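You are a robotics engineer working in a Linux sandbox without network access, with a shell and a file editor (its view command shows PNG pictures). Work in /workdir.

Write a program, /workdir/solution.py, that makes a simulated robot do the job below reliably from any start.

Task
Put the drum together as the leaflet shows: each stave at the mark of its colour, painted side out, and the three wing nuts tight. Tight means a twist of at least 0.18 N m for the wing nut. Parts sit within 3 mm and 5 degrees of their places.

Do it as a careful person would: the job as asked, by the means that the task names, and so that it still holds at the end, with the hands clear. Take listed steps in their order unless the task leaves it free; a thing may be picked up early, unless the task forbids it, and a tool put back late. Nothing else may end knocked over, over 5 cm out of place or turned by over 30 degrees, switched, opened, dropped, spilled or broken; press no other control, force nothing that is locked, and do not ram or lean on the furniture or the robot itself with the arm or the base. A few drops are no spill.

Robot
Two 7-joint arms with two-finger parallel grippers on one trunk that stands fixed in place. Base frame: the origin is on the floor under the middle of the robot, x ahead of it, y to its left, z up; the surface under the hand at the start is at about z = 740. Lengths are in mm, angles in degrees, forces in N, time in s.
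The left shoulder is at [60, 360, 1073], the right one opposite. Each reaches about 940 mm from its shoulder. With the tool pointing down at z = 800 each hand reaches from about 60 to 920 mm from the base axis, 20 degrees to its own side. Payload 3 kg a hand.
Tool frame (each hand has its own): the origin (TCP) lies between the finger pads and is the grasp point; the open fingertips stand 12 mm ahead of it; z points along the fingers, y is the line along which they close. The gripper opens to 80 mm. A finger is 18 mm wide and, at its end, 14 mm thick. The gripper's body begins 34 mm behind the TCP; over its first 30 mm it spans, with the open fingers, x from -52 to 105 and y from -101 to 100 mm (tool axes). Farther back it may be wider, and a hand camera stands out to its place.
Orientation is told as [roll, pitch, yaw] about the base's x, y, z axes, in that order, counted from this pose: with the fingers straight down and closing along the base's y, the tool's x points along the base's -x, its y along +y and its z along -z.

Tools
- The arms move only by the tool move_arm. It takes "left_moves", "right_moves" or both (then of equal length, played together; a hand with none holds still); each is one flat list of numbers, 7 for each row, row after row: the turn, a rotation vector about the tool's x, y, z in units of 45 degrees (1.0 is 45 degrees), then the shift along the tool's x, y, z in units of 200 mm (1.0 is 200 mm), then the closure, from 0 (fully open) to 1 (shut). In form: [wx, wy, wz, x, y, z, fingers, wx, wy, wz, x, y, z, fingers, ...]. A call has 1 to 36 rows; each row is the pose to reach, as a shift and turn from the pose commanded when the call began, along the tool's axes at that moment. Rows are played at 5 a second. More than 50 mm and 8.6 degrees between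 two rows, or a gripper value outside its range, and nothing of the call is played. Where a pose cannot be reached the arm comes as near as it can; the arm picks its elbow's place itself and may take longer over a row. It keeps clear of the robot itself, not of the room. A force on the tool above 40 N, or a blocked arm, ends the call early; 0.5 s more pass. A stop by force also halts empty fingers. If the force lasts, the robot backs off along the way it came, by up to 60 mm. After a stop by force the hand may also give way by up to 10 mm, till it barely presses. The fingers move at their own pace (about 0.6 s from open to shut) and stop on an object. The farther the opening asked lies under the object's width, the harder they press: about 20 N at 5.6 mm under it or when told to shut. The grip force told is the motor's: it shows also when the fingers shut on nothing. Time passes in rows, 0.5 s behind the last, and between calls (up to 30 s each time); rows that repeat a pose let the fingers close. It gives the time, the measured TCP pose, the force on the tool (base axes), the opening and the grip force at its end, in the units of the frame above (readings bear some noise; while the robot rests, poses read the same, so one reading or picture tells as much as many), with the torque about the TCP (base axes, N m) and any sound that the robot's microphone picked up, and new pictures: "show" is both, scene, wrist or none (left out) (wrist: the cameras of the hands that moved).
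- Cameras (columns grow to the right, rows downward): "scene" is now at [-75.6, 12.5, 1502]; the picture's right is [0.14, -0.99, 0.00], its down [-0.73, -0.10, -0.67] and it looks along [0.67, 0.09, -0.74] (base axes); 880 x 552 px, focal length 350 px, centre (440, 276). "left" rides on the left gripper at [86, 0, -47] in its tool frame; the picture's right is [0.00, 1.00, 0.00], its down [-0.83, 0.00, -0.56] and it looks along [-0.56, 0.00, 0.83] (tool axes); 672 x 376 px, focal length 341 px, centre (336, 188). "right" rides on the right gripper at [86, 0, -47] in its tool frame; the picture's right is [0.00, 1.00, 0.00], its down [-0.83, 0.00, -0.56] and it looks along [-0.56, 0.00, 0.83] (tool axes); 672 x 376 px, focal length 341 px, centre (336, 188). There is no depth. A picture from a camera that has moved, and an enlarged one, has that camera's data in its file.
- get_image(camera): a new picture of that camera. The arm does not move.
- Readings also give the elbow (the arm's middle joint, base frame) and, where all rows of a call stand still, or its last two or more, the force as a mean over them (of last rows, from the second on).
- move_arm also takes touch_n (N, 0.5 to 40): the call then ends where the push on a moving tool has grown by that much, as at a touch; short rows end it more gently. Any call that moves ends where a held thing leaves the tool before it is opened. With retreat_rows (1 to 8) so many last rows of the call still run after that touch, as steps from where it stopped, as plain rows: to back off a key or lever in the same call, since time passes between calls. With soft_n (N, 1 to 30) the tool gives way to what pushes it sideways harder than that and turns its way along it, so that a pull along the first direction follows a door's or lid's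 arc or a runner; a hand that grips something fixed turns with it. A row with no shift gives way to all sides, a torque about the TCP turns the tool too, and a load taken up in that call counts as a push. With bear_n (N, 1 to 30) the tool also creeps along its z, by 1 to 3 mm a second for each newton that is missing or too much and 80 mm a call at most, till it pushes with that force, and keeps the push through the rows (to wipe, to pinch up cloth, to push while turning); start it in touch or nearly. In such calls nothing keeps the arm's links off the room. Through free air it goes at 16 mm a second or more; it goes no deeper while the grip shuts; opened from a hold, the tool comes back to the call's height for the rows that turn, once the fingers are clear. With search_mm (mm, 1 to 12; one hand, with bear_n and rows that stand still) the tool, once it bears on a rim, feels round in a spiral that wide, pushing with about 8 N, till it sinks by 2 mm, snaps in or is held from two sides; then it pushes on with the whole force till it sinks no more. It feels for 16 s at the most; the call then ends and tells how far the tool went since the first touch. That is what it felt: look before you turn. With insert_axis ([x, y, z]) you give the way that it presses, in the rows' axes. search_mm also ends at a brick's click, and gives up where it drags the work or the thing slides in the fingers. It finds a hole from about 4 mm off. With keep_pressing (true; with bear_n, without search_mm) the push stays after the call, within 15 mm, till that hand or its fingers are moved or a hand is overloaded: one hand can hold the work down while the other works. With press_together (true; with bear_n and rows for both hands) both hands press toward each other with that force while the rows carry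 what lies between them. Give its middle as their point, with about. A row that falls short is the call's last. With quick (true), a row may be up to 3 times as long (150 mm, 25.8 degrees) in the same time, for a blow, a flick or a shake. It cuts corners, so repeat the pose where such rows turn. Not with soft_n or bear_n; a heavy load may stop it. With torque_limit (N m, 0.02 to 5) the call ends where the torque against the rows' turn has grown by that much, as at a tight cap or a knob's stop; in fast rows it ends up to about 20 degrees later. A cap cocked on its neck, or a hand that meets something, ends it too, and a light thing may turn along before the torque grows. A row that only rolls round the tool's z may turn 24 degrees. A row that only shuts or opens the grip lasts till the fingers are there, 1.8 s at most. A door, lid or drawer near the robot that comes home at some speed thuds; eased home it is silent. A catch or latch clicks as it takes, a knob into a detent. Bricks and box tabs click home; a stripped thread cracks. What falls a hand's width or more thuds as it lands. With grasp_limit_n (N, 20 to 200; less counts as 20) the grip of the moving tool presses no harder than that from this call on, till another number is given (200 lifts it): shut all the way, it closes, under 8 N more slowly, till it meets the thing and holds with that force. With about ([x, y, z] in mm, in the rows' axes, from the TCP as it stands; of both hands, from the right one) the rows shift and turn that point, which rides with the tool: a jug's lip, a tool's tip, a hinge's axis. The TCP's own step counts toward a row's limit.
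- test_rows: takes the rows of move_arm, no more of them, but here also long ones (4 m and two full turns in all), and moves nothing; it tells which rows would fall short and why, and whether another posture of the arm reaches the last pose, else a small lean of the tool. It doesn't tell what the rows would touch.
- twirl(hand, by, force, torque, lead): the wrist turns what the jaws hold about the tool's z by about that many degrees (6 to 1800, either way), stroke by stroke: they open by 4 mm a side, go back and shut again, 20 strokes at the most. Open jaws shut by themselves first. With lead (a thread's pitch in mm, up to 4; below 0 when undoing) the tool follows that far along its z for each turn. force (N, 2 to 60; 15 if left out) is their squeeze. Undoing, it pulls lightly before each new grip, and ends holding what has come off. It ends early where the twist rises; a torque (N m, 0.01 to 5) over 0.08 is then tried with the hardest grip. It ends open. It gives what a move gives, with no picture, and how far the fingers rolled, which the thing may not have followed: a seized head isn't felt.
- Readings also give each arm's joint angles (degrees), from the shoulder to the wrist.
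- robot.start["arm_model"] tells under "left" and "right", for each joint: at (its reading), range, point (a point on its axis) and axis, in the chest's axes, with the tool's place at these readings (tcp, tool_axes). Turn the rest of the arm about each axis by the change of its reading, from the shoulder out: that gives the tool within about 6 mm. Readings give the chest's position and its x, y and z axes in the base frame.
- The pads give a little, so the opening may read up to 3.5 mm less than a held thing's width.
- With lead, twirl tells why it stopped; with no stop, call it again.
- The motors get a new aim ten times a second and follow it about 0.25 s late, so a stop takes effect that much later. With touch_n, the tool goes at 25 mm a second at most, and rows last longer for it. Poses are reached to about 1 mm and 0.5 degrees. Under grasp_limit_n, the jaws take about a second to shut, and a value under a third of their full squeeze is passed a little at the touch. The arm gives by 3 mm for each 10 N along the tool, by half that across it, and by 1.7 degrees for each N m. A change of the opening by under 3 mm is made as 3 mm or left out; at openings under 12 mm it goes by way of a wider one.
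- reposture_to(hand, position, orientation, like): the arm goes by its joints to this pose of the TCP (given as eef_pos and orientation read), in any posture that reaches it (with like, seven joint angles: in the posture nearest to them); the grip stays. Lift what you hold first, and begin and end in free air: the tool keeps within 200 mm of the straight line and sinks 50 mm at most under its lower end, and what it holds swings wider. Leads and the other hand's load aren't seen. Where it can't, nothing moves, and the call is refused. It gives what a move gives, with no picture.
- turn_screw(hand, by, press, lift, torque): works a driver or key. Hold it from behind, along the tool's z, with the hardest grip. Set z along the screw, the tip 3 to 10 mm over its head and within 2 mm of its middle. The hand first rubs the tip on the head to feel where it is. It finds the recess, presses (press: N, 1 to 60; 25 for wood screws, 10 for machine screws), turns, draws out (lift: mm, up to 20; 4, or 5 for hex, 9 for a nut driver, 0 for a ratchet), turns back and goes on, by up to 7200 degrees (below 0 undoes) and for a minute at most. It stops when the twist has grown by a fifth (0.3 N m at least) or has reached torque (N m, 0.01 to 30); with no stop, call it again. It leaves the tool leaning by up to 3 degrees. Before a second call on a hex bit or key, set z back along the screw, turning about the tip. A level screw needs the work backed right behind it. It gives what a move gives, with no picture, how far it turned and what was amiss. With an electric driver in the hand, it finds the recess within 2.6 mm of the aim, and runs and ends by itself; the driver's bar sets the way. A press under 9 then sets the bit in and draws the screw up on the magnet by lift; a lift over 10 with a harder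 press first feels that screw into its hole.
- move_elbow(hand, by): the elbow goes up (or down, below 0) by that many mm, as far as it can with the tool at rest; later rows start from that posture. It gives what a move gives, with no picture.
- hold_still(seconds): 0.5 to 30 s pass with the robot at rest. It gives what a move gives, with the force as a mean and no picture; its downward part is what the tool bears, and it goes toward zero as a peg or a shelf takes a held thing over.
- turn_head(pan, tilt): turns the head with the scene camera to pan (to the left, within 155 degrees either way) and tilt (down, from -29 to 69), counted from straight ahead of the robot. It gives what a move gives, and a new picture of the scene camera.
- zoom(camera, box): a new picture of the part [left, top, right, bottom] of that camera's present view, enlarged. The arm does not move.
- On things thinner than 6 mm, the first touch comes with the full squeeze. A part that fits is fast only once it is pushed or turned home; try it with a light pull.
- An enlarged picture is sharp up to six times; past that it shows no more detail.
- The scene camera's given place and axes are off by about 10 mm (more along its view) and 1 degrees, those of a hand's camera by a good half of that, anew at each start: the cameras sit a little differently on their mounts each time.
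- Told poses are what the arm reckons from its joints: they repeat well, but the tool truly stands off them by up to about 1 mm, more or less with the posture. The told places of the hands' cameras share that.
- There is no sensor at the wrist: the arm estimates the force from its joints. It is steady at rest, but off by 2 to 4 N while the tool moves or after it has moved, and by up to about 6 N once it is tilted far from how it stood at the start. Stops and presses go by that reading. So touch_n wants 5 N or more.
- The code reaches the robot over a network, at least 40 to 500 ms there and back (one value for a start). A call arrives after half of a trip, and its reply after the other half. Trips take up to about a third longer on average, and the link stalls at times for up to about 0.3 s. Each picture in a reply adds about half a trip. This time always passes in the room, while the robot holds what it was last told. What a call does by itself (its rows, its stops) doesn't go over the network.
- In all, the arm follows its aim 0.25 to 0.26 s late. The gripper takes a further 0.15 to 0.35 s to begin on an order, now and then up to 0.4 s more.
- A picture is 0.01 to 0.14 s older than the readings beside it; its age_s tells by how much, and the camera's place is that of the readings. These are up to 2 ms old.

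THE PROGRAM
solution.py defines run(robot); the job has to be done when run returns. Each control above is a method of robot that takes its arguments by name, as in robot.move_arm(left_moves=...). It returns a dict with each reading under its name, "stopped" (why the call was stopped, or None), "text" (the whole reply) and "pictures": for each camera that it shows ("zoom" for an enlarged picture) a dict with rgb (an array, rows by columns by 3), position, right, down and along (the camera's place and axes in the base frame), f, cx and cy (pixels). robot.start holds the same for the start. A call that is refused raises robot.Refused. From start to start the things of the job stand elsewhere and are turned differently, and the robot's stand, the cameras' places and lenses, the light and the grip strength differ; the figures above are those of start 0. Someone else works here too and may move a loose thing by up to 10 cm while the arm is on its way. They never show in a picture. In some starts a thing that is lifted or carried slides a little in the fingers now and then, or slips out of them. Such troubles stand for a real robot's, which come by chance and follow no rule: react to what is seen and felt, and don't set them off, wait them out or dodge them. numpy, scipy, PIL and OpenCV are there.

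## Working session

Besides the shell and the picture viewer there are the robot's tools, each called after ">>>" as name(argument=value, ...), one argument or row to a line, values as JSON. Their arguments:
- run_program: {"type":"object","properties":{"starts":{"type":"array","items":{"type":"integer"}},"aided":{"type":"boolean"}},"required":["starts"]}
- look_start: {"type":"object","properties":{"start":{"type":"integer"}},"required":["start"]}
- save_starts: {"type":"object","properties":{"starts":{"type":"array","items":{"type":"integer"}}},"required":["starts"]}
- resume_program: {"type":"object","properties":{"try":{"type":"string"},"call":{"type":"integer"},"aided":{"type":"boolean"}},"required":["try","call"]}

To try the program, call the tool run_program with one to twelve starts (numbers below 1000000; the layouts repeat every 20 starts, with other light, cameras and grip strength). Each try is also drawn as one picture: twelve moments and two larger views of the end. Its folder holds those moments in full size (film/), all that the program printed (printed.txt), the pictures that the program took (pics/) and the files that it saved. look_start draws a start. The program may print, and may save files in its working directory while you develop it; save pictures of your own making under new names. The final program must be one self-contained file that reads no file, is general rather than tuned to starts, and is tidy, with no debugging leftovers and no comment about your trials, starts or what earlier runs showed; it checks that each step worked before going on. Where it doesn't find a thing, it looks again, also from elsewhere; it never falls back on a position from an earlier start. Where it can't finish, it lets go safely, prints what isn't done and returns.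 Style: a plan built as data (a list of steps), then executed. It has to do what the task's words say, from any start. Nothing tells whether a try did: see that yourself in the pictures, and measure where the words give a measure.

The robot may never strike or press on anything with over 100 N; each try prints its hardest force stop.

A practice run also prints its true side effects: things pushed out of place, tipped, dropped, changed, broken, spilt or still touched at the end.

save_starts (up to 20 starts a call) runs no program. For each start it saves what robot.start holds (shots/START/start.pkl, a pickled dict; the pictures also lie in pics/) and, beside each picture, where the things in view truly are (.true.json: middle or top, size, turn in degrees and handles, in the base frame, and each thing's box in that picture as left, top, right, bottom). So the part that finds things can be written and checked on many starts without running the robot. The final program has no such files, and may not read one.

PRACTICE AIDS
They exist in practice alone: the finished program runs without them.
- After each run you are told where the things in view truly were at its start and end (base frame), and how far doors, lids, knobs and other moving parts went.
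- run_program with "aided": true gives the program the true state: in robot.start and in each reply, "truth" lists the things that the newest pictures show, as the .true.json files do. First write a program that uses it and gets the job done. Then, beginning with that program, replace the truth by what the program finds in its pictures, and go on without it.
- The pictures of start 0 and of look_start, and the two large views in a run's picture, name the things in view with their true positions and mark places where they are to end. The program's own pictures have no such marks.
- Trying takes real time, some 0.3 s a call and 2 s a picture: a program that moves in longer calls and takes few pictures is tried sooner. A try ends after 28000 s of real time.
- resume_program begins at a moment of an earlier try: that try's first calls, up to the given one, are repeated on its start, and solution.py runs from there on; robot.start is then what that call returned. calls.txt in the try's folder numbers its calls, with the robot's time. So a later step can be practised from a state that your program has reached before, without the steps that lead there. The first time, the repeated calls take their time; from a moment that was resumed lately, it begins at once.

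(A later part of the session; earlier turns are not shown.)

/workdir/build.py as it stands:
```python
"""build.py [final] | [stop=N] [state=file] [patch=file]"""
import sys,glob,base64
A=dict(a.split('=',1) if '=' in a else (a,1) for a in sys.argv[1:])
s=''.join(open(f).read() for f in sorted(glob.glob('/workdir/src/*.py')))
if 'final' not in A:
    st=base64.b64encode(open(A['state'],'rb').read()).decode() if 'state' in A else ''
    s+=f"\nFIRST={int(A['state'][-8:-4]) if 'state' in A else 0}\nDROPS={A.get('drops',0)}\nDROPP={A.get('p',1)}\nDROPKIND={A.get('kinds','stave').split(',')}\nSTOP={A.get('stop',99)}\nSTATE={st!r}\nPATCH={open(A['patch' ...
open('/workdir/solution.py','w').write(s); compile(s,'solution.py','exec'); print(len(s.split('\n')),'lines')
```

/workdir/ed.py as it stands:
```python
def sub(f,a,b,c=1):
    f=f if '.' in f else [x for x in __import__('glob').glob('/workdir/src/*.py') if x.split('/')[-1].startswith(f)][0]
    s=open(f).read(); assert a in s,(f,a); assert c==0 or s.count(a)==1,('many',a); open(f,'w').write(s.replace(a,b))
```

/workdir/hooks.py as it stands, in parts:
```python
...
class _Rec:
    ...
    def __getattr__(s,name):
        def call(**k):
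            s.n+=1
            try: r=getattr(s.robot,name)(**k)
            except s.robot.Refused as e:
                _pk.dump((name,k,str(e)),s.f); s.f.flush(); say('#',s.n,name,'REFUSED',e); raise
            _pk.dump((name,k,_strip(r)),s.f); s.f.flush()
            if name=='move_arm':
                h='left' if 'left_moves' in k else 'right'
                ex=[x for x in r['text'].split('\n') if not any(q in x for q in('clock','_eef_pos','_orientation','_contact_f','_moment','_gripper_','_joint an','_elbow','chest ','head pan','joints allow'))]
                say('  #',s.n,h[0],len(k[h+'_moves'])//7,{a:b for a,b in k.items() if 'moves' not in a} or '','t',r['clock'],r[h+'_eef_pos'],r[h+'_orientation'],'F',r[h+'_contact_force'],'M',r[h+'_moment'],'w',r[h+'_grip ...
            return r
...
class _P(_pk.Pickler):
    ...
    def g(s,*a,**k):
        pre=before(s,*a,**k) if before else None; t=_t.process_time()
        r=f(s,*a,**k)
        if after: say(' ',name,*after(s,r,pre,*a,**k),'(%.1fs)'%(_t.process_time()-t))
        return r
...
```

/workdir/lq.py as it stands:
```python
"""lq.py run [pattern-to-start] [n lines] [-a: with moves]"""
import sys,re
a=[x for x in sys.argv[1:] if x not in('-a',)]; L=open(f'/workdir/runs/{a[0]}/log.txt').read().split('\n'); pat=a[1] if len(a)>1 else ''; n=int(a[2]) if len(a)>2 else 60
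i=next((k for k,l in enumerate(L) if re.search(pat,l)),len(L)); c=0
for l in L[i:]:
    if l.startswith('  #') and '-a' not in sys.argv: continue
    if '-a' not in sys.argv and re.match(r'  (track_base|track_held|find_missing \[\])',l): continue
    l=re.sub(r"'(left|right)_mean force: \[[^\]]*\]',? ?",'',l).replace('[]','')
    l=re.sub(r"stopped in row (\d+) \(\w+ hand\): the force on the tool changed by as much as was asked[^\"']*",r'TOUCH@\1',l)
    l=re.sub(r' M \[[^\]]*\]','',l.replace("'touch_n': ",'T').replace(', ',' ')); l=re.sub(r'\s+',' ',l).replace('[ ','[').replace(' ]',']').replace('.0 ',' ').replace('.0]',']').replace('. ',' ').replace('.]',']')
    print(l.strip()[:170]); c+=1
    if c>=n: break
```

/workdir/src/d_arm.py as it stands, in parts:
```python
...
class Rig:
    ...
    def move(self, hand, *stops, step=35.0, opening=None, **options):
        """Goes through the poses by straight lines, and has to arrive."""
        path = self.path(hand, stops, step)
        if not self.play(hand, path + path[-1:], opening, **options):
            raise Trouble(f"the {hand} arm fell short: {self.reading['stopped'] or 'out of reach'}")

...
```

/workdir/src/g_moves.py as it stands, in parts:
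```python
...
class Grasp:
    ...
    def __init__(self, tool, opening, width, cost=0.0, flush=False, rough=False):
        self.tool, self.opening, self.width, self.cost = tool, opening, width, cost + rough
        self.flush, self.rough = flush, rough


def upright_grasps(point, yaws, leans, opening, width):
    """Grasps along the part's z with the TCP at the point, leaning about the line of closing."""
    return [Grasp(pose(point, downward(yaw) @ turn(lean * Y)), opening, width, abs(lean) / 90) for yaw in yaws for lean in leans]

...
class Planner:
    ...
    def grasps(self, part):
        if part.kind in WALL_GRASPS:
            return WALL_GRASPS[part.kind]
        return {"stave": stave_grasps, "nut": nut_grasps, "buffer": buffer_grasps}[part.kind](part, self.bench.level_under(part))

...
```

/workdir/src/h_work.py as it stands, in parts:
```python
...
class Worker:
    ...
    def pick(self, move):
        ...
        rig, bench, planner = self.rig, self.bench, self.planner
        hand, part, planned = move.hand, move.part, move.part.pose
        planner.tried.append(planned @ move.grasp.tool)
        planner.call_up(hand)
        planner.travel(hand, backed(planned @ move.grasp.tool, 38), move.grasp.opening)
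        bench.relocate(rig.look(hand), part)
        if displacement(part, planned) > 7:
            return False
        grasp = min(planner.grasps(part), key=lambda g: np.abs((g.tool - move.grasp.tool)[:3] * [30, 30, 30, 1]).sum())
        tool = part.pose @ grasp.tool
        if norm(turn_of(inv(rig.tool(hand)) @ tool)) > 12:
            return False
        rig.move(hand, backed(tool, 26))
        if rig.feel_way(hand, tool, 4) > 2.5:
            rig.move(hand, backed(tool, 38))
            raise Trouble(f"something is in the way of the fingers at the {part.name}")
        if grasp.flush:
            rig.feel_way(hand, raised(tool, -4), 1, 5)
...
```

```bash
cd /workdir && python lq.py 046_start135 "step 14" 40; grep -n "force on the tool.*above\|blocked\|40 N" runs/043_start121/log.txt | cut -c1-300
```

```text
== step 14 buffer call 382 t 660.4
first_move buffer [518 65 739 0 -0 41] 3.02 right grasp [-2 -1 20 4 -28 -19] ('stage' [465 -125 739 -0 0 86]) (7.2s)
spot buffer 0.7 at [518.05 66.21 739.15] moved [-0.05 1.19 -0.17] [0.15 -0.11 0] (0.1s)
first_move buffer [465 -125 739 -0 0 86] 0.64 right grasp [-0 0 14 0 -0 4] seat (0.6s)
spot buffer 0.81 at [462.4 -125.21 739.04] moved [-2.6 -0.21 -0.38] [0.15 -0.02 0] (0.1s)
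spot buffer 0.63 at [581.13 19.51 918.17] moved [0.07 0.38 -0.36] [0.03 0.06 0] (0.1s)
== step 15 nut call 418 t 726.8
cpu 10.362784287

363:  # 337 r 5 {'touch_n': 5} t 578.2 [401.2, -304.9, 752.2] [0.1, 0.0, 29.9] F [0.0, -0.9, -0.4] M [-0.05, 0.02, -0.11] w 34.4 0.0 ['stops so far: 1, the hardest at 40 N', 'stopped in row 3 (right hand): the force on the tool passed its limit at 40 N (the readings are from after the stop); the com
364:  # 338 r 2  t 579.6 [401.2, -304.9, 752.1] [0.0, -0.1, 29.9] F [0.2, -1.1, -0.2] M [-0.03, 0.03, -0.12] w 19.0 28.7 ['left_mean force: [-0.79, -0.44, -3.08]', 'right_mean force: [0.15, -1.13, -0.12]', 'stops so far: 1, the hardest at 40 N']
365:  # 339 r 5 {'touch_n': 10} t 581.3 [401.1, -305.1, 775.9] [0.0, -0.1, 29.9] F [-1.6, 0.7, -2.3] M [0.02, -0.13, -0.11] w 19.0 28.8 ['stops so far: 1, the hardest at 40 N']
366:  # 340 r 25  t 587.0 [682.7, 53.3, 977.9] [-0.1, 0.1, 79.8] F [-0.9, -0.8, 1.1] M [-0.01, -0.14, -0.12] w 19.0 29.1 ['left_mean force: [0.18, -0.38, -1.63]', 'right_mean force: [-0.86, -0.81, 1.4]', 'stops so far: 1, the hardest at 40 N']
369:  # 343 r 2  t 588.9 [683.4, 55.3, 969.5] [0.4, 0.2, 79.7] F [-0.9, 0.7, 1.2] M [-0.16, -0.16, -0.08] w 19.0 28.8 ['stops so far: 1, the hardest at 40 N']
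370:  # 344 r 2 {'touch_n': 7.0} t 589.9 [682.4, 55.4, 961.5] [-0.1, 0.1, 79.7] F [-0.5, 0.8, 1.3] M [-0.11, -0.1, 0.02] w 19.0 28.8 ['stops so far: 1, the hardest at 40 N']
373:  # 347 r 3  t 592.1 [682.6, 55.7, 954.4] [-0.2, 1.1, 79.8] F [-1.8, 0.7, 0.0] M [-0.06, -0.13, -0.04] w 19.0 29.1 ['stops so far: 1, the hardest at 40 N']
374:  # 348 r 7 {'touch_n': 7.0} t 594.1 [682.3, 55.9, 947.6] [-0.3, 1.1, 79.7] F [-0.3, -0.1, -0.3] M [0.02, -0.05, 0.06] w 19.0 28.7 ['stops so far: 1, the hardest at 40 N']
375:  # 349 r 11 {'touch_n': 9} t 597.3 [682.9, 56.3, 931.4] [-0.2, 1.1, 79.7] F [-1.0, -0.6, 1.9] M [-0.07, -0.17, 0.06] w 19.0 28.6 ['stops so far: 1, the hardest at 40 N', "stopped in row 11 (right hand): the force on the tool changed by as much as was asked; the commanded pose now lies on the ro
376:  # 350 r 2  t 598.8 [682.8, 56.3, 931.4] [-0.2, 1.1, 79.7] F [-0.5, -0.2, 0.7] M [-0.11, -0.06, -0.06] w 29.1 0.1 ['left_mean force: [0.42, -0.35, -1.51]', 'right_mean force: [-0.71, -0.3, 1.15]', 'stops so far: 1, the hardest at 40 N']
377:  # 351 r 5  t 600.4 [682.5, 56.1, 969.2] [-0.2, 1.1, 79.7] F [0.2, -0.2, -0.4] M [-0.02, -0.01, -0.24] w 29.1 0.0 ['stops so far: 1, the hardest at 40 N']
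381:  # 353 r 18  t 616.0 [521.7, -333.5, 793.3] [0.3, 0.2, 89.8] F [-1.7, 0.4, 0.4] M [-0.08, -0.19, -0.15] w 34.1 0.0 ['stops so far: 1, the hardest at 40 N']
383:  # 355 r 2  t 617.3 [522.4, -330.9, 779.7] [-0.2, -0.4, 90.3] F [-0.6, -0.6, 0.1] M [0.06, -0.1, -0.05] w 34.1 0.0 ['stops so far: 1, the hardest at 40 N']
384:  # 356 r 7 {'touch_n': 7.0} t 619.3 [523.0, -331.3, 753.7] [0.3, 0.1, 89.7] F [-0.4, 0.5, 2.0] M [-0.05, -0.04, -0.02] w 34.1 0.1 ['stops so far: 1, the hardest at 40 N']
385:  # 357 r 2  t 620.5 [523.1, -331.3, 753.8] [0.3, 0.1, 89.7] F [-0.1, 0.7, 2.1] M [-0.07, -0.01, -0.03] w 18.6 29.1 ['left_mean force: [-1.33, 1.02, -1.96]', 'right_mean force: [-0.11, 0.54, 2.08]', 'stops so far: 1, the hardest at 40 N']
386:  # 358 r 5 {'touch_n': 10} t 622.1 [523.6, -331.8, 777.8] [0.2, 0.1, 89.7] F [-0.3, 0.6, -1.0] M [-0.06, -0.01, -0.18] w 18.6 28.9 ['stops so far: 1, the hardest at 40 N']
387:  # 359 r 25  t 627.8 [533.4, 142.7, 977.5] [0.1, 0.3, 112.7] F [-0.9, -0.8, 0.9] M [0.03, -0.09, -0.09] w 18.6 28.8 ['left_mean force: [-0.73, 1.21, -2.12]', 'right_mean force: [-0.57, -0.41, 0.65]', 'stops so far: 1, the hardest at 40 N']
390:  # 362 r 2  t 629.7 [534.9, 140.3, 972.2] [0.1, 0.3, 112.6] F [-0.3, 0.8, 1.2] M [-0.19, 0.07, 0.06] w 18.6 29.1 ['stops so far: 1, the hardest at 40 N']
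391:  # 363 r 2 {'touch_n': 7.0} t 630.8 [535.2, 141.4, 963.2] [0.6, 0.1, 112.7] F [-0.8, -0.3, 1.3] M [0.02, -0.12, 0.05] w 18.6 29.2 ['stops so far: 1, the hardest at 40 N']
394:  # 366 r 3  t 633.0 [534.5, 140.3, 957.5] [0.8, 0.6, 112.2] F [-1.7, 1.2, 0.5] M [-0.12, -0.1, 0.02] w 18.6 28.7 ['stops so far: 1, the hardest at 40 N']
395:  # 367 r 4  t 634.4 [534.8, 140.0, 957.3] [0.6, 0.1, 112.7] F [-0.8, -0.6, -0.1] M [0.04, -0.01, 0.14] w 18.6 28.9 ['stops so far: 1, the hardest at 40 N']
396:  # 368 r 4  t 635.8 [534.7, 140.0, 957.8] [0.3, 0.5, 112.6] F [-0.7, -0.7, 1.3] M [-0.01, 0.01, -0.03] w 18.6 29.3 ['stops so far: 1, the hardest at 40 N']
397:  # 369 r 3  t 637.0 [534.7, 141.3, 957.3] [0.3, 0.5, 112.6] F [-0.1, -1.3, 1.5] M [0.03, 0.05, 0.05] w 18.6 29.2 ['stops so far: 1, the hardest at 40 N']
398:  # 370 r 7 {'touch_n': 7.0} t 639.1 [534.6, 141.7, 951.1] [0.3, 0.5, 112.6] F [-0.3, -1.0, 1.3] M [0.17, 0.15, 0.13] w 18.6 29.2 ['stops so far: 1, the hardest at 40 N']
399:  # 371 r 11 {'touch_n': 9} t 641.9 [534.5, 141.9, 932.7] [0.4, 0.2, 112.7] F [-0.9, 0.4, 7.2] M [-0.03, -0.09, 0.0] w 18.6 28.7 ['stops so far: 1, the hardest at 40 N']
400:  # 372 r 2  t 643.7 [534.4, 141.9, 932.7] [0.4, 0.2, 112.7] F [-0.1, 0.2, 0.4] M [-0.03, -0.05, -0.01] w 29.4 0.1 ['left_mean force: [0.05, 1.32, -1.96]', 'right_mean force: [-0.15, 0.14, 0.75]', 'stops so far: 1, the hardest at 40 N']
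401:  # 373 r 5  t 645.3 [534.5, 141.2, 967.0] [0.4, 0.2, 112.7] F [-0.3, 0.3, -0.2] M [-0.15, -0.09, -0.17] w 29.4 0.0 ['stops so far: 1, the hardest at 40 N']
405:  # 375 r 18  t 655.5 [480.1, -291.3, 793.5] [0.0, 0.1, 29.7] F [-1.7, -0.3, 0.2] M [0.0, -0.14, -0.01] w 33.4 0.0 ['stops so far: 1, the hardest at 40 N']
407:  # 377 r 2  t 656.8 [482.8, -289.6, 778.9] [0.1, 0.1, 29.8] F [-1.1, 0.7, 0.7] M [-0.21, -0.13, 0.07] w 33.4 0.0 ['stops so far: 1, the hardest at 40 N']
408:  # 378 r 7 {'touch_n': 7.0} t 658.9 [482.8, -290.5, 753.7] [0.1, 0.1, 30.3] F [-1.2, -0.3, 1.0] M [0.02, -0.08, 0.05] w 33.4 0.1 ['stops so far: 1, the hardest at 40 N']
409:  # 379 r 5 {'touch_n': 5} t 660.3 [482.6, -290.4, 752.2] [0.0, 0.1, 30.3] F [-0.8, 0.5, 1.0] M [-0.06, -0.07, 0.07] w 33.4 0.1 ['stops so far: 1, the hardest at 40 N', "stopped in row 4 (right hand): the force on the tool changed by as much as was asked; the commanded pose now lies on the row's
410:  # 380 r 2  t 661.7 [482.6, -290.4, 752.2] [0.0, 0.1, 30.3] F [-0.5, 0.6, 1.0] M [-0.07, -0.05, 0.06] w 19.0 29.5 ['left_mean force: [0.64, 0.32, 0.06]', 'right_mean force: [-0.85, 0.6, 1.1]', 'stops so far: 1, the hardest at 40 N']
411:  # 381 r 5 {'touch_n': 10} t 663.3 [482.0, -289.7, 775.9] [0.0, 0.1, 30.3] F [-0.4, -0.2, -1.3] M [0.0, -0.01, -0.21] w 19.0 29.3 ['stops so far: 1, the hardest at 40 N']
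412:  # 382 r 18  t 667.6 [534.7, -30.6, 978.6] [-0.3, 0.2, 65.3] F [0.2, -0.5, 0.0] M [0.07, 0.01, 0.03] w 19.0 29.1 ['left_mean force: [0.02, 0.1, -0.12]', 'right_mean force: [0.45, -0.3, 0.2]', 'stops so far: 1, the hardest at 40 N']
415:  # 385 r 2  t 669.6 [533.1, -29.8, 969.3] [0.4, 0.0, 65.8] F [0.0, -0.7, -1.1] M [0.18, -0.01, 0.0] w 19.0 29.1 ['stops so far: 1, the hardest at 40 N']
416:  # 386 r 2 {'touch_n': 7.0} t 670.6 [534.2, -30.6, 961.1] [0.4, 0.0, 65.7] F [-0.6, -0.2, -0.8] M [-0.03, -0.07, -0.04] w 19.0 29.2 ['stops so far: 1, the hardest at 40 N']
419:  # 389 r 3  t 672.9 [532.9, -29.9, 955.2] [0.1, 0.4, 65.8] F [-1.6, 0.7, -0.6] M [-0.18, -0.18, -0.08] w 19.0 28.9 ['stops so far: 1, the hardest at 40 N']
420:  # 390 r 3  t 674.1 [533.7, -29.8, 954.6] [0.2, 0.4, 65.7] F [-1.4, 0.3, 0.2] M [-0.19, -0.11, 0.01] w 19.0 29.4 ['stops so far: 1, the hardest at 40 N']
421:  # 391 r 7 {'touch_n': 7.0} t 676.1 [533.9, -30.1, 947.8] [0.2, 0.4, 65.7] F [-1.0, 1.0, 0.7] M [-0.12, -0.06, 0.07] w 19.0 28.5 ['stops so far: 1, the hardest at 40 N']
422:  # 392 r 11 {'touch_n': 9} t 679.2 [533.8, -29.9, 931.4] [0.1, 0.4, 65.7] F [-0.6, 0.9, 1.9] M [-0.09, -0.18, 0.01] w 19.0 28.6 ['stops so far: 1, the hardest at 40 N', "stopped in row 11 (right hand): the force on the tool changed by as much as was asked; the commanded pose now lies on the row
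423:  # 393 r 2  t 680.9 [533.7, -29.9, 931.3] [0.1, 0.4, 65.7] F [-0.8, 0.8, 1.1] M [-0.07, -0.18, 0.01] w 29.0 0.1 ['left_mean force: [-0.27, -0.36, 0.13]', 'right_mean force: [-0.77, 0.98, 1.34]', 'stops so far: 1, the hardest at 40 N']
424:  # 394 r 5  t 682.4 [533.6, -30.1, 969.1] [0.1, 0.4, 65.7] F [0.3, 0.6, -0.8] M [-0.16, 0.11, -0.13] w 29.0 0.0 ['stops so far: 1, the hardest at 40 N']
428:  # 396 r 15  t 687.2 [671.1, -302.3, 796.9] [0.1, -0.2, 31.8] F [-0.4, -0.4, -0.3] M [0.06, -0.08, 0.0] w 54.1 0.0 ['stops so far: 1, the hardest at 40 N']
430:  # 398 r 2  t 688.5 [672.7, -301.3, 784.6] [-0.1, 0.1, 31.8] F [-0.3, 0.0, 1.1] M [-0.06, 0.06, -0.04] w 54.1 0.1 ['stops so far: 1, the hardest at 40 N']
431:  # 399 r 7 {'touch_n': 7.0} t 690.5 [672.9, -301.0, 758.6] [-0.1, 0.1, 31.8] F [0.0, 1.0, 1.1] M [-0.16, 0.0, -0.12] w 54.1 0.1 ['stops so far: 1, the hardest at 40 N']
432:  # 400 r 2  t 692.4 [672.8, -301.0, 758.6] [-0.1, 0.1, 31.8] F [-0.1, 0.8, 1.0] M [-0.14, -0.02, -0.11] w 39.2 29.0 ['left_mean force: [0.36, 0.77, 0.25]', 'right_mean force: [-0.04, 0.94, 1.11]', 'stops so far: 1, the hardest at 40 N']
433:  # 401 r 5 {'touch_n': 10} t 694.0 [672.4, -301.5, 782.7] [-0.1, 0.1, 31.8] F [-1.0, -0.1, -0.9] M [0.09, -0.04, -0.14] w 39.2 28.3 ['stops so far: 1, the hardest at 40 N']
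434:  # 402 r 27  t 700.2 [682.4, 37.2, 985.4] [-0.2, 0.2, -173.2] F [-0.6, 0.2, -0.7] M [-0.03, -0.11, -0.18] w 39.2 29.4 ['stops so far: 1, the hardest at 40 N']
435:  # 403 r 3  t 701.4 [682.7, 54.6, 985.7] [-0.3, 0.2, -165.4] F [-0.1, -1.2, 0.6] M [0.03, 0.0, -0.1] w 39.2 29.0 ['left_mean force: [-0.15, 0.04, -1.56]', 'right_mean force: [-0.25, -0.8, 0.73]', 'stops so far: 1, the hardest at 40 N']
438:  # 406 r 2  t 703.5 [681.0, 54.1, 976.2] [0.4, 0.0, -165.5] F [-1.0, 0.0, 0.7] M [0.0, 0.03, -0.04] w 39.2 29.1 ['stops so far: 1, the hardest at 40 N']
439:  # 407 r 2 {'touch_n': 7.0} t 704.5 [681.2, 55.0, 968.2] [0.4, 0.0, -166.0] F [-0.2, -0.4, 0.7] M [0.01, 0.05, -0.08] w 39.2 29.1 ['stops so far: 1, the hardest at 40 N']
442:  # 410 r 3  t 706.9 [681.0, 54.0, 961.9] [0.5, 0.5, -166.0] F [0.1, -0.7, 1.1] M [0.05, 0.0, -0.07] w 39.2 28.9 ['stops so far: 1, the hardest at 40 N']
443:  # 411 r 7 {'touch_n': 7.0} t 708.9 [681.6, 54.2, 955.6] [0.5, 0.5, -166.0] F [-0.7, -0.3, 3.2] M [-0.05, 0.07, 0.05] w 39.2 28.7 ['stops so far: 1, the hardest at 40 N']
444:  # 412 r 3 {'touch_n': 9} t 710.4 [681.6, 54.2, 955.6] [0.5, 0.6, -166.0] F [-0.7, -0.4, 1.6] M [-0.03, 0.03, 0.05] w 39.2 28.5 ['stops so far: 1, the hardest at 40 N', "stopped in row 3 (right hand): the force on the tool changed by as much as was asked; the commanded pose now lies on the row'
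445:  # 413 r 21 {'bear_n': 5} t 715.2 [683.1, 52.7, 954.3] [0.1, -1.0, -56.2] F [5.0, -0.3, 4.5] M [-0.03, 0.11, -0.12] w 39.2 29.6 ['stops so far: 1, the hardest at 40 N']
446:  # 414 r 2  t 717.5 [683.5, 52.7, 954.0] [0.0, -1.0, -56.3] F [-0.9, 0.6, -0.5] M [-0.05, -0.09, -0.17] w 54.2 0.0 ['left_mean force: [-0.75, 0.47, -1.81]', 'right_mean force: [-0.41, 0.56, -0.32]', 'stops so far: 1, the hardest at 40 N']
447:  # 415 r 3  t 718.6 [680.3, 55.9, 990.4] [0.2, 0.1, -55.3] F [-0.5, 0.2, 0.2] M [0.03, 0.01, -0.19] w 54.2 0.1 ['stops so far: 1, the hardest at 40 N']
452:  # 418 r 17  t 731.2 [567.1, -272.4, 791.2] [-0.1, -24.0, -2.3] F [-1.0, -0.4, 1.3] M [0.11, 0.0, -0.01] w 54.2 0.0 ['stops so far: 1, the hardest at 40 N']
454:  # 420 r 2  t 733.1 [572.4, -270.6, 780.0] [-0.1, -24.0, -3.3] F [-0.7, -1.8, 1.2] M [0.18, 0.04, 0.05] w 54.2 0.1 ['stops so far: 1, the hardest at 40 N']
455:  # 421 r 7 {'touch_n': 7.0} t 735.1 [583.0, -271.6, 755.4] [0.3, -23.9, -3.9] F [-0.8, -0.2, 1.5] M [0.0, 0.1, 0.07] w 54.2 0.1 ['stops so far: 1, the hardest at 40 N']
456:  # 422 r 4 {'touch_n': 5} t 736.4 [582.9, -272.8, 754.7] [0.2, -23.9, -3.9] F [-1.1, -0.2, 1.2] M [0.02, 0.06, 0.04] w 54.2 0.1 ['stops so far: 1, the hardest at 40 N', "stopped in row 4 (right hand): the force on the tool changed by as much as was asked; the commanded pose now lies on the row'
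457:  # 423 r 2  t 738.3 [583.8, -272.0, 754.7] [-0.2, -24.0, -3.2] F [-0.8, -1.2, 0.7] M [0.07, 0.1, -0.01] w 39.0 29.2 ['left_mean force: [-0.07, 1.49, -2.78]', 'right_mean force: [-0.86, -1.23, 1.09]', 'stops so far: 1, the hardest at 40 N']
458:  # 424 r 5 {'touch_n': 10} t 739.9 [583.3, -272.6, 778.9] [-0.2, -24.0, -3.2] F [-0.2, -0.3, -0.1] M [-0.03, 0.0, -0.19] w 39.0 28.5 ['stops so far: 1, the hardest at 40 N']
459:  # 425 r 28  t 746.7 [414.6, -77.5, 786.0] [0.0, 40.7, 132.1] F [-0.8, -2.1, 1.3] M [0.3, -0.04, 0.12] w 39.0 28.6 ['stops so far: 1, the hardest at 40 N']
461:  # 427 r 5 {'touch_n': 7.0} t 748.7 [412.2, -78.1, 768.6] [-0.4, 40.3, 132.1] F [-0.3, -2.5, 0.9] M [0.29, 0.09, 0.14] w 39.0 28.7 ['stops so far: 1, the hardest at 40 N']
462:  # 428 r 11 {'touch_n': 5} t 751.5 [413.7, -78.5, 760.8] [-0.4, 40.3, 132.1] F [-0.9, -2.0, 0.1] M [0.14, -0.08, 0.14] w 39.0 28.9 ['stops so far: 1, the hardest at 40 N', "stopped in row 11 (right hand): the force on the tool changed by as much as was asked; the commanded pose now lies on the 
463:  # 429 r 2  t 752.6 [412.7, -78.4, 761.7] [-0.4, 40.3, 132.1] F [-0.8, -0.9, -0.9] M [0.1, -0.04, 0.06] w 39.0 28.6 ['stops so far: 1, the hardest at 40 N']
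464:  # 430 r 2  t 753.8 [412.7, -78.4, 761.7] [-0.4, 40.3, 132.1] F [-0.7, -1.1, -0.6] M [0.12, -0.03, 0.05] w 54.1 0.0 ['left_mean force: [0.6, 1.31, -2.17]', 'right_mean force: [-0.69, -1.04, -0.78]', 'stops so far: 1, the hardest at 40 N']
465:  # 431 r 5  t 755.4 [396.7, -60.4, 790.4] [-0.4, 40.3, 132.1] F [-1.0, -1.6, 0.2] M [0.27, -0.11, -0.06] w 54.1 0.0 ['stops so far: 1, the hardest at 40 N']
467:  # 432 r 28  t 762.5 [377.3, -601.6, 1099.2] [0.1, 0.1, -0.2] F [0.0, -0.2, 0.4] M [-0.13, 0.11, -0.15] w 54.1 0.0 ['left_mean force: [1.01, 0.92, -3.31]', 'right_mean force: [0.33, 0.02, 0.52]', 'stops so far: 1, the hardest at 40 N']
468:  # 433 l 28  t 769.2 [415.0, -80.3, 797.4] [-0.1, 0.1, -47.3] F [0.8, 1.5, -2.2] M [-0.1, 0.1, -0.05] w 54.1 0.1 ['stops so far: 1, the hardest at 40 N']
470:  # 435 l 2  t 770.5 [410.3, -76.8, 784.7] [0.2, -0.2, -46.3] F [-1.2, 1.5, -2.4] M [-0.24, -0.06, -0.04] w 54.1 0.0 ['stops so far: 1, the hardest at 40 N']
471:  # 436 l 7 {'touch_n': 7.0} t 772.5 [410.5, -77.9, 759.0] [-0.2, 0.2, -46.4] F [0.5, -0.1, -1.4] M [-0.06, 0.09, 0.07] w 54.1 0.2 ['stops so far: 1, the hardest at 40 N']
472:  # 437 l 2  t 774.0 [410.6, -77.5, 758.9] [-0.1, 0.2, -46.3] F [0.4, 0.0, -1.4] M [-0.03, 0.1, 0.0] w 39.2 28.7 ['left_mean force: [0.43, -0.01, -1.47]', 'right_mean force: [0.24, 0.31, 0.74]', 'stops so far: 1, the hardest at 40 N']
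< truncated lines 84-518 >
...'left_mean force: [2.02, 0.78, -2.2]', 'right_mean force: [-0.53, -1.5, 0.44]', 'stops so far: 1, the hardest at 40 N']
1087:  # 1017 r 2  t 1800.2 [527.6, -19.6, 975.1] [-0.1, -0.1, 118.7] F [-0.2, -1.7, 0.4] M [0.22, 0.11, -0.18] w 54.1 0.0 ['stops so far: 1, the hardest at 40 N']
1088:  # 1018 r 8 {'touch_n': 7.0} t 1802.4 [527.0, -19.6, 946.2] [0.0, -0.1, 118.7] F [-0.7, -0.4, 1.0] M [0.17, -0.06, -0.01] w 54.1 0.1 ['stops so far: 1, the hardest at 40 N']
1089:  # 1019 r 2  t 1803.4 [527.1, -19.6, 946.5] [-0.1, -0.1, 118.7] F [-0.6, -0.6, 1.3] M [0.19, -0.06, -0.01] w 54.1 0.0 ['left_mean force: [1.77, 0.62, -2.33]', 'right_mean force: [-0.68, -0.58, 1.15]', 'stops so far: 1, the hardest at 40 N']
1090:  # 1020 r 4  t 1804.8 [527.3, -19.9, 946.4] [-0.1, 0.0, -172.4] F [-0.7, -0.3, 0.6] M [0.21, -0.12, -0.17] w 54.1 0.2 ['stops so far: 1, the hardest at 40 N']
1091:  # 1021 r 2  t 1805.8 [527.2, -20.0, 946.6] [0.2, 0.0, -173.6] F [-0.8, -0.6, 0.4] M [0.13, -0.02, -0.14] w 54.1 0.0 ['stops so far: 1, the hardest at 40 N']
1092:  # 1022 r 2  t 1807.5 [527.1, -20.7, 946.5] [0.2, 0.0, -173.6] F [-1.1, -3.7, 0.6] M [0.22, 0.04, -0.22] w 15.2 29.1 ['left_mean force: [1.08, 1.38, -2.21]', 'right_mean force: [-0.99, -2.24, 0.5]', 'stops so far: 1, the hardest at 40 N']
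1094:  # 1024 r 3 {'torque_limit': 0.55} t 1809.7 [527.2, -20.6, 946.6] [0.3, 0.0, 176.6] F [-0.7, -4.4, 0.7] M [0.05, -0.06, -0.23] w 15.2 28.8 ['stops so far: 1, the hardest at 40 N']
1096:  # 1026 r 3 {'torque_limit': 0.55} t 1812.2 [527.1, -20.6, 946.5] [0.3, 0.0, 166.5] F [-1.3, -3.5, 0.6] M [0.06, -0.08, -0.12] w 15.2 29.3 ['stops so far: 1, the hardest at 40 N']
1097:  # 1027 r 5 {'torque_limit': 0.55} t 1813.8 [527.1, -20.5, 946.6] [0.3, 0.0, 146.3] F [-1.0, -4.7, 1.4] M [0.02, -0.01, -0.25] w 15.2 28.7 ['stops so far: 1, the hardest at 40 N']
1098:  # 1028 r 5 {'torque_limit': 0.55} t 1815.4 [527.0, -20.5, 946.5] [0.1, 0.3, 126.5] F [-0.4, -4.3, 1.9] M [0.15, 0.05, -0.29] w 15.2 28.4 ['stops so far: 1, the hardest at 40 N']
1099:  # 1029 r 5 {'torque_limit': 0.55} t 1817.3 [526.8, -20.6, 946.3] [0.1, 0.4, 106.2] F [-1.6, -4.6, -0.5] M [0.2, -0.14, -0.19] w 15.2 29.4 ['stops so far: 1, the hardest at 40 N']
1100:  # 1030 r 5 {'torque_limit': 0.55} t 1819.0 [526.7, -20.5, 946.3] [0.1, 0.4, 86.2] F [-1.5, -4.7, 0.9] M [0.19, -0.08, -0.21] w 15.2 29.0 ['stops so far: 1, the hardest at 40 N']
1101:  # 1031 r 5 {'torque_limit': 0.55} t 1820.8 [526.6, -20.5, 946.2] [-0.2, 0.3, 66.5] F [-1.6, -4.3, 0.5] M [0.13, -0.14, -0.08] w 15.2 28.8 ['stops so far: 1, the hardest at 40 N']
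1102:  # 1032 r 5 {'torque_limit': 0.55} t 1822.4 [526.7, -20.4, 946.2] [-0.2, 0.4, 46.2] F [-2.0, -4.4, 0.7] M [0.17, -0.09, -0.2] w 15.2 28.7 ['stops so far: 1, the hardest at 40 N']
1103:  # 1033 r 5 {'torque_limit': 0.55} t 1824.1 [526.6, -20.4, 946.1] [-0.2, 0.1, 26.2] F [-0.9, -3.6, 0.5] M [0.22, 0.09, -0.11] w 15.2 28.8 ['stops so far: 1, the hardest at 40 N']
1104:  # 1034 r 5 {'torque_limit': 0.55} t 1825.7 [526.9, -19.9, 946.4] [-0.3, 0.3, 6.5] F [-3.2, -4.6, 1.6] M [0.14, -0.09, -0.29] w 15.2 28.8 ['stops so far: 1, the hardest at 40 N']
1105:  # 1035 r 5 {'torque_limit': 0.55} t 1827.3 [526.8, -20.0, 946.2] [-0.3, 0.0, -13.9] F [-3.3, -4.3, 3.3] M [0.03, 0.02, -0.16] w 15.2 29.7 ['stops so far: 1, the hardest at 40 N']
1106:  # 1036 r 5 {'torque_limit': 0.55} t 1828.9 [526.7, -20.0, 946.2] [-0.3, -0.1, -33.7] F [-3.1, -4.1, 0.8] M [0.03, 0.01, -0.24] w 15.2 29.4 ['stops so far: 1, the hardest at 40 N']
1107:  # 1037 r 5 {'torque_limit': 0.55} t 1830.5 [526.8, -19.9, 946.1] [-0.3, -0.2, -53.8] F [-2.3, -3.1, 0.3] M [0.14, 0.03, -0.22] w 15.2 29.1 ['stops so far: 1, the hardest at 40 N']
1108:  # 1038 r 2  t 1832.0 [526.9, -19.9, 946.2] [-0.1, -0.1, -53.8] F [-1.3, -0.5, 0.8] M [0.03, -0.09, -0.23] w 54.2 0.0 ['left_mean force: [0.92, 1.55, -1.7]', 'right_mean force: [-2.07, -1.5, 1.04]', 'stops so far: 1, the hardest at 40 N']
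1109:  # 1039 r 9  t 1834.4 [526.9, -19.7, 946.1] [0.0, 0.2, 127.7] F [-1.0, -0.3, -0.9] M [0.1, -0.12, -0.12] w 54.2 0.0 ['stops so far: 1, the hardest at 40 N']
1110:  # 1040 r 2  t 1835.4 [527.8, -20.4, 946.2] [0.0, 0.1, 126.1] F [-0.5, 0.0, -0.8] M [-0.03, -0.01, -0.09] w 54.2 0.0 ['stops so far: 1, the hardest at 40 N']
1111:  # 1041 r 2  t 1837.2 [527.3, -21.1, 945.7] [0.1, 0.1, 126.1] F [-2.8, -2.1, -0.6] M [0.04, 0.04, -0.06] w 15.2 29.1 ['left_mean force: [0.88, 1.69, -1.92]', 'right_mean force: [-1.83, -1.25, -0.55]', 'stops so far: 1, the hardest at 40 N']
1113:  # 1043 r 5 {'torque_limit': 0.55} t 1839.9 [527.1, -21.2, 945.7] [0.2, 0.2, 106.1] F [-2.7, -1.1, 0.9] M [0.11, 0.01, -0.24] w 15.2 29.2 ['stops so far: 1, the hardest at 40 N']
1114:  # 1044 r 5 {'torque_limit': 0.55} t 1841.5 [527.1, -21.1, 945.9] [0.2, 0.3, 85.8] F [-6.9, -1.1, -0.1] M [-0.09, -0.06, -0.13] w 15.2 29.1 ['stops so far: 1, the hardest at 40 N']
1115:  # 1045 r 5 {'torque_limit': 0.55} t 1843.1 [527.2, -21.4, 946.0] [0.1, 0.3, 65.9] F [-3.2, -3.6, 1.5] M [-0.01, 0.2, -0.15] w 15.2 29.3 ['stops so far: 1, the hardest at 40 N']
1116:  # 1046 r 5 {'torque_limit': 0.55} t 1844.8 [527.0, -21.2, 945.9] [0.0, 0.3, 46.0] F [-6.8, -4.3, 3.3] M [0.05, -0.04, -0.25] w 15.2 28.1 ['stops so far: 1, the hardest at 40 N']
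1117:  # 1047 r 5 {'torque_limit': 0.55} t 1846.4 [527.2, -20.8, 946.2] [-0.2, 0.4, 26.0] F [-5.7, -2.0, 2.8] M [-0.17, -0.03, -0.19] w 15.2 29.2 ['stops so far: 1, the hardest at 40 N']
1118:  # 1048 r 5 {'torque_limit': 0.55} t 1848.0 [526.9, -21.4, 945.5] [-0.1, 0.4, 6.2] F [-4.7, -0.9, 0.6] M [0.12, 0.11, -0.11] w 15.2 28.4 ['stops so far: 1, the hardest at 40 N']
1119:  # 1049 r 5 {'torque_limit': 0.55} t 1849.6 [527.1, -21.2, 945.4] [-0.2, 0.1, -13.9] F [-5.1, -3.6, 2.5] M [0.25, -0.17, 0.07] w 15.2 28.9 ['stops so far: 1, the hardest at 40 N']
1121:  # 1051 r 3 {'torque_limit': 0.55} t 1852.2 [527.1, -21.3, 945.2] [-0.1, 0.2, -21.9] F [-3.5, -0.1, 1.6] M [-0.03, 0.03, -0.04] w 15.2 28.7 ['stops so far: 1, the hardest at 40 N']
1123:  # 1053 r 3 {'torque_limit': 0.55} t 1854.7 [527.2, -21.2, 945.2] [-0.1, 0.2, -29.9] F [-4.2, -2.2, 1.1] M [0.14, 0.05, -0.07] w 15.2 29.3 ['stops so far: 1, the hardest at 40 N']
1125:  # 1055 r 4 {'torque_limit': 0.55} t 1857.7 [527.5, -21.2, 945.2] [-0.2, 0.2, -45.4] F [-3.7, -0.9, 0.1] M [0.05, -0.16, -0.1] w 15.2 29.0 ['stops so far: 1, the hardest at 40 N']
1127:  # 1057 r 5 {'torque_limit': 0.55} t 1860.9 [528.1, -21.6, 945.6] [-0.2, -0.2, -64.1] F [-0.5, -4.5, 0.2] M [0.3, 0.06, 0.08] w 15.8 29.1 ['stops so far: 1, the hardest at 40 N']
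1129:  # 1059 r 2  t 1863.5 [528.9, -20.5, 945.3] [0.0, 0.3, -64.3] F [0.2, -2.2, 0.3] M [0.34, -0.08, -0.12] w 53.8 0.0 ['left_mean force: [0.67, 1.64, -2.32]', 'right_mean force: [-0.57, -2.79, 0.52]', 'stops so far: 1, the hardest at 40 N']
1130:  # 1060 r 9  t 1865.9 [527.9, -20.6, 945.4] [0.2, -0.1, 116.8] F [-0.5, -0.7, 0.3] M [0.01, -0.07, -0.2] w 53.8 0.0 ['stops so far: 1, the hardest at 40 N']
1131:  # 1061 r 2  t 1866.9 [529.6, -22.1, 947.2] [-0.3, 0.1, 115.9] F [-1.4, 0.4, -0.1] M [-0.17, -0.16, -0.22] w 53.8 0.1 ['stops so far: 1, the hardest at 40 N']
1132:  # 1062 r 2  t 1868.7 [528.3, -22.2, 946.6] [0.0, 0.1, 116.2] F [-4.4, -3.4, 1.2] M [-0.07, -0.06, -0.16] w 15.7 29.2 ['left_mean force: [-0.01, 1.28, -2.82]', 'right_mean force: [-3.63, -2.18, 0.81]', 'stops so far: 1, the hardest at 40 N']
1134:  # 1064 r 2 {'torque_limit': 0.55} t 1871.4 [528.1, -22.3, 946.5] [0.1, 0.0, 108.6] F [-4.4, -0.7, 0.8] M [-0.15, 0.1, -0.05] w 15.8 29.1 ['stops so far: 1, the hardest at 40 N']
1136:  # 1066 r 2 {'torque_limit': 0.55} t 1873.5 [528.1, -22.1, 946.5] [0.2, 0.1, 101.1] F [-2.8, -1.6, 0.5] M [-0.12, -0.02, 0.02] w 16.0 29.3 ['stops so far: 1, the hardest at 40 N']
1138:  # 1068 r 3 {'torque_limit': 0.55} t 1876.2 [528.0, -21.9, 946.5] [0.1, 0.3, 91.2] F [-5.1, -1.8, -0.2] M [0.09, 0.04, 0.11] w 16.0 28.6 ['stops so far: 1, the hardest at 40 N']
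1140:  # 1070 r 2 {'torque_limit': 0.55} t 1878.4 [528.0, -21.9, 946.5] [0.1, 0.2, 84.0] F [-3.8, -2.7, -0.2] M [0.18, 0.12, 0.26] w 16.0 28.7 ['stops so far: 1, the hardest at 40 N']
1142:  # 1072 r 2 {'torque_limit': 0.55} t 1880.8 [528.0, -21.9, 946.5] [0.0, 0.2, 79.1] F [-3.9, -3.1, 0.7] M [0.31, 0.24, 0.31] w 16.0 29.3 ['stops so far: 1, the hardest at 40 N']
1144:  # 1074 r 2 {'torque_limit': 0.55} t 1883.1 [528.0, -21.7, 946.6] [0.0, 0.1, 74.1] F [-3.1, -1.0, 0.9] M [0.1, 0.09, 0.36] w 16.2 28.6 ['stops so far: 1, the hardest at 40 N']
1146:  # 1076 r 2 {'torque_limit': 0.55} t 1885.2 [527.9, -21.8, 946.4] [0.0, 0.1, 69.1] F [-4.9, -3.0, -0.2] M [0.36, 0.13, 0.28] w 16.2 29.0 ['stops so far: 1, the hardest at 40 N']
1148:  # 1078 r 2 {'torque_limit': 0.55} t 1887.4 [528.0, -21.7, 946.5] [-0.1, 0.1, 64.3] F [-4.3, -2.9, 0.0] M [0.13, 0.12, 0.17] w 16.2 28.4 ['stops so far: 1, the hardest at 40 N']
1150:  # 1080 r 2 {'torque_limit': 0.55} t 1889.6 [527.6, -19.7, 946.6] [0.0, 0.1, 59.7] F [-3.2, 1.7, -0.5] M [0.31, 0.01, 0.53] w 16.3 29.0 ['stops so far: 1, the hardest at 40 N']
1152:  # 1082 r 2  t 1892.6 [527.7, -19.9, 946.6] [0.0, 0.2, 59.8] F [0.1, -0.7, -0.6] M [0.11, 0.03, -0.15] w 54.2 0.1 ['left_mean force: [0.0, 1.28, -2.76]', 'right_mean force: [0.03, -0.29, -0.96]', 'stops so far: 1, the hardest at 40 N']
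1154:  # 1083 r 11  t 1895.4 [529.3, -21.3, 989.6] [0.1, -0.4, -9.6] F [-0.3, -0.5, -0.2] M [0.1, 0.0, -0.21] w 54.2 0.0 ['stops so far: 1, the hardest at 40 N']
1155:  # 1084 r 8  t 1897.7 [689.1, 39.7, 988.7] [-0.1, -0.2, 4.4] F [-1.7, -2.0, -1.7] M [0.24, -0.13, -0.13] w 54.2 0.0 ['stops so far: 1, the hardest at 40 N']
1158:  # 1087 r 4  t 1899.8 [688.7, 38.9, 973.3] [0.0, 0.3, 20.9] F [0.0, -0.4, 0.0] M [0.14, 0.13, -0.09] w 54.2 0.2 ['stops so far: 1, the hardest at 40 N']
1159:  # 1088 r 7 {'touch_n': 7.0} t 1901.8 [689.1, 40.2, 946.3] [0.3, -0.4, 20.8] F [0.1, -1.6, 0.9] M [0.16, 0.09, -0.05] w 54.2 0.0 ['stops so far: 1, the hardest at 40 N']
1160:  # 1089 r 2  t 1902.8 [689.1, 40.2, 946.5] [0.3, -0.4, 20.8] F [0.4, -1.5, 0.8] M [0.16, 0.11, -0.04] w 54.2 0.0 ['left_mean force: [0.35, 0.49, -2.86]', 'right_mean force: [0.23, -1.47, 0.86]', 'stops so far: 1, the hardest at 40 N']
1161:  # 1090 r 4  t 1904.2 [688.6, 41.0, 946.8] [-0.2, 0.1, 88.9] F [0.4, 0.2, -1.0] M [0.03, -0.01, -0.19] w 54.2 0.1 ['stops so far: 1, the hardest at 40 N']
1162:  # 1091 r 2  t 1905.2 [688.7, 38.9, 946.4] [0.3, -0.4, 88.6] F [0.2, 0.6, -1.5] M [-0.15, 0.01, -0.15] w 54.2 0.1 ['stops so far: 1, the hardest at 40 N']
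1163:  # 1092 r 2  t 1907.0 [688.4, 39.5, 945.6] [0.4, -0.4, 88.6] F [-3.6, -0.1, -0.7] M [0.08, -0.11, -0.15] w 15.2 29.1 ['left_mean force: [0.3, 0.37, -1.96]', 'right_mean force: [-2.05, -0.03, -0.84]', 'stops so far: 1, the hardest at 40 N']
1165:  # 1094 r 3 {'torque_limit': 0.55} t 1909.9 [688.3, 39.4, 945.6] [0.5, -0.3, 79.2] F [-2.0, -0.8, 0.1] M [0.11, 0.07, 0.26] w 15.8 28.5 ['stops so far: 1, the hardest at 40 N']
1167:  # 1096 r 2 {'torque_limit': 0.55} t 1912.0 [689.1, 38.8, 945.3] [0.7, -0.4, 74.2] F [-3.0, -1.2, -0.6] M [-0.07, 0.17, 0.32] w 16.3 28.9 ['stops so far: 1, the hardest at 40 N']
1169:  # 1098 r 2 {'torque_limit': 0.55} t 1914.2 [688.7, 37.8, 945.3] [0.3, -0.3, 69.5] F [-1.7, -3.1, -0.5] M [0.05, 0.23, 0.58] w 16.6 29.0 ['stops so far: 1, the hardest at 40 N']
1171:  # 1100 r 2  t 1916.8 [689.4, 39.2, 946.0] [0.3, -0.2, 68.4] F [0.6, -1.2, 0.2] M [0.12, 0.0, -0.1] w 53.6 0.0 ['left_mean force: [0.17, 0.29, -1.95]', 'right_mean force: [-0.49, -1.49, -0.77]', 'stops so far: 1, the hardest at 40 N']
1173:  # 1101 r 11  t 1919.6 [689.7, 37.3, 988.5] [0.2, -0.1, 1.6] F [-0.1, -1.7, 0.2] M [0.11, 0.06, -0.14] w 53.6 0.1 ['stops so far: 1, the hardest at 40 N']
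1174:  # 1102 r 10  t 1922.3 [565.2, 157.3, 987.0] [-0.4, -0.1, 49.5] F [0.6, 0.2, 0.5] M [-0.02, 0.01, -0.08] w 53.6 0.0 ['stops so far: 1, the hardest at 40 N']
1177:  # 1105 r 3  t 1924.1 [565.6, 157.2, 973.7] [-0.1, 0.1, 63.9] F [-1.0, 0.3, 1.1] M [-0.18, -0.09, -0.04] w 53.6 0.0 ['stops so far: 1, the hardest at 40 N']
1178:  # 1106 r 8 {'touch_n': 7.0} t 1926.3 [566.3, 156.4, 945.5] [-0.1, 0.1, 63.8] F [0.2, -1.4, 0.1] M [0.15, 0.2, -0.15] w 53.6 0.0 ['stops so far: 1, the hardest at 40 N']
1179:  # 1107 r 2  t 1927.3 [565.9, 156.8, 945.7] [-0.1, 0.1, 63.8] F [-0.1, -1.4, 0.1] M [0.17, 0.1, -0.14] w 53.6 0.0 ['left_mean force: [-0.71, 0.11, -2.56]', 'right_mean force: [-0.14, -1.34, 0.36]', 'stops so far: 1, the hardest at 40 N']
1180:  # 1108 r 4  t 1928.7 [565.8, 156.5, 945.5] [-0.1, -0.1, 132.6] F [-0.1, -0.1, 0.0] M [0.0, 0.14, -0.14] w 53.6 0.0 ['stops so far: 1, the hardest at 40 N']
1181:  # 1109 r 2  t 1929.7 [565.5, 156.6, 945.6] [-0.1, -0.1, 131.2] F [-1.2, 0.4, 0.3] M [-0.09, 0.01, -0.04] w 53.6 0.0 ['stops so far: 1, the hardest at 40 N']
1182:  # 1110 r 2  t 1931.5 [565.5, 156.9, 945.6] [-0.1, -0.1, 131.2] F [-1.3, 1.2, 1.0] M [-0.13, -0.01, 0.01] w 15.2 29.5 ['left_mean force: [-1.08, -0.24, -2.52]', 'right_mean force: [-0.84, 1.26, 0.26]', 'stops so far: 1, the hardest at 40 N']
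1184:  # 1112 r 3 {'torque_limit': 0.55} t 1934.0 [565.6, 156.5, 945.6] [0.0, -0.1, 121.7] F [0.0, -1.2, 0.4] M [0.01, 0.16, -0.07] w 15.2 29.2 ['stops so far: 1, the hardest at 40 N']
1186:  # 1114 r 3 {'torque_limit': 0.55} t 1936.4 [565.4, 156.4, 945.5] [0.1, -0.1, 111.7] F [-0.9, -1.7, 0.2] M [0.06, -0.02, 0.15] w 15.2 29.1 ['stops so far: 1, the hardest at 40 N']
1188:  # 1116 r 2 {'torque_limit': 0.55} t 1938.5 [565.3, 156.5, 945.5] [0.1, -0.1, 105.5] F [-1.3, -0.6, 0.8] M [0.11, -0.03, 0.05] w 15.7 28.8 ['stops so far: 1, the hardest at 40 N']
1190:  # 1118 r 2 {'torque_limit': 0.55} t 1940.9 [565.2, 156.8, 945.5] [0.2, -0.1, 99.2] F [-3.0, -3.4, 1.3] M [0.11, -0.06, 0.14] w 15.8 29.2 ['stops so far: 1, the hardest at 40 N']
1192:  # 1120 r 2 {'torque_limit': 0.55} t 1943.2 [565.3, 157.0, 945.5] [0.3, 0.0, 92.6] F [-0.4, 0.0, 0.1] M [0.13, 0.12, 0.11] w 16.0 29.1 ['stops so far: 1, the hardest at 40 N']
1194:  # 1122 r 2 {'torque_limit': 0.55} t 1945.2 [565.3, 157.1, 945.5] [0.1, -0.1, 86.2] F [1.3, -0.8, 0.4] M [0.02, 0.22, 0.3] w 16.2 28.7 ['stops so far: 1, the hardest at 40 N']
1196:  # 1124 r 2 {'torque_limit': 0.55} t 1947.5 [567.6, 156.3, 945.4] [-0.4, 0.3, 81.9] F [4.7, 0.5, -0.2] M [-0.23, -0.29, 0.73] w 16.6 28.9 ['stops so far: 1, the hardest at 40 N']
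1198:  # 1126 r 2  t 1951.1 [569.7, 155.5, 945.6] [-0.1, 0.0, 82.6] F [-1.3, -0.5, -0.5] M [0.11, -0.14, -0.15] w 54.2 0.0 ['left_mean force: [-1.11, -0.33, -2.51]', 'right_mean force: [0.06, 0.14, -0.31]', 'stops so far: 1, the hardest at 40 N']
1200:  # 1127 r 11  t 1953.9 [567.6, 157.2, 987.9] [-0.1, 0.1, 12.1] F [-1.1, 1.0, -0.6] M [-0.02, -0.11, -0.36] w 54.2 0.0 ['stops so far: 1, the hardest at 40 N']
1201:  # 1128 r 25  t 1959.7 [380.8, -600.8, 1098.2] [0.0, 0.1, 0.1] F [-0.6, -1.0, -1.3] M [0.04, -0.06, -0.11] w 54.2 0.1 ['left_mean force: [0.22, 0.24, -3.0]', 'right_mean force: [-0.4, -1.34, -0.99]', 'stops so far: 1, the hardest at 40 N']
```

```bash
cd /workdir && cat > e2.py <<'EOF'
from ed import sub
sub('hooks.py',"'head pan','joints allow'","'head pan','joints allow','stops so far','_mean force'")
sub('h_','''        grasp = min(planner.grasps(part), key=lambda g: np.abs((g.tool - move.grasp.tool)[:3] * [30, 30, 30, 1]).sum())
''','''        grasp = min(planner.grasps(part), key=move.grasp.unlikeness)
''')
sub('g_','''        self.flush, self.rough = flush, rough

''','''        self.flush, self.rough = flush, rough

    def unlikeness(self, grasp):
        return abs((self.tool - grasp.tool)[:3] * [30, 30, 30, 1]).sum() + 5 * abs(self.opening - grasp.opening)

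''')
EOF
python e2.py; python lq.py 043_start121 "# 335 " 4 -a; python build.py
```

```text
# 335 r 2 t 575 [401.4 -305.1 778.3] [0 -0.1 30] F [0.2 0.2 0.7] w 34.4 0.1
# 336 r 7 {T7.0} t 577.1 [401.3 -304.9 753.1] [0.1 -0.1 29.9] F [0.2 -0.6 0.7] w 34.4 0.1
# 337 r 5 {T5} t 578.2 [401.2 -304.9 752.2] [0.1 0 29.9] F [0 -0.9 -0.4] w 34.4 0 ['stops so far: 1 the hardest at 40 N' 'stopped in row 3 (right hand): the force on the 
# 338 r 2 t 579.6 [401.2 -304.9 752.1] [0 -0.1 29.9] F [0.2 -1.1 -0.2] w 19 28.7 ['stops so far: 1 the hardest at 40 N']
2343 lines
```

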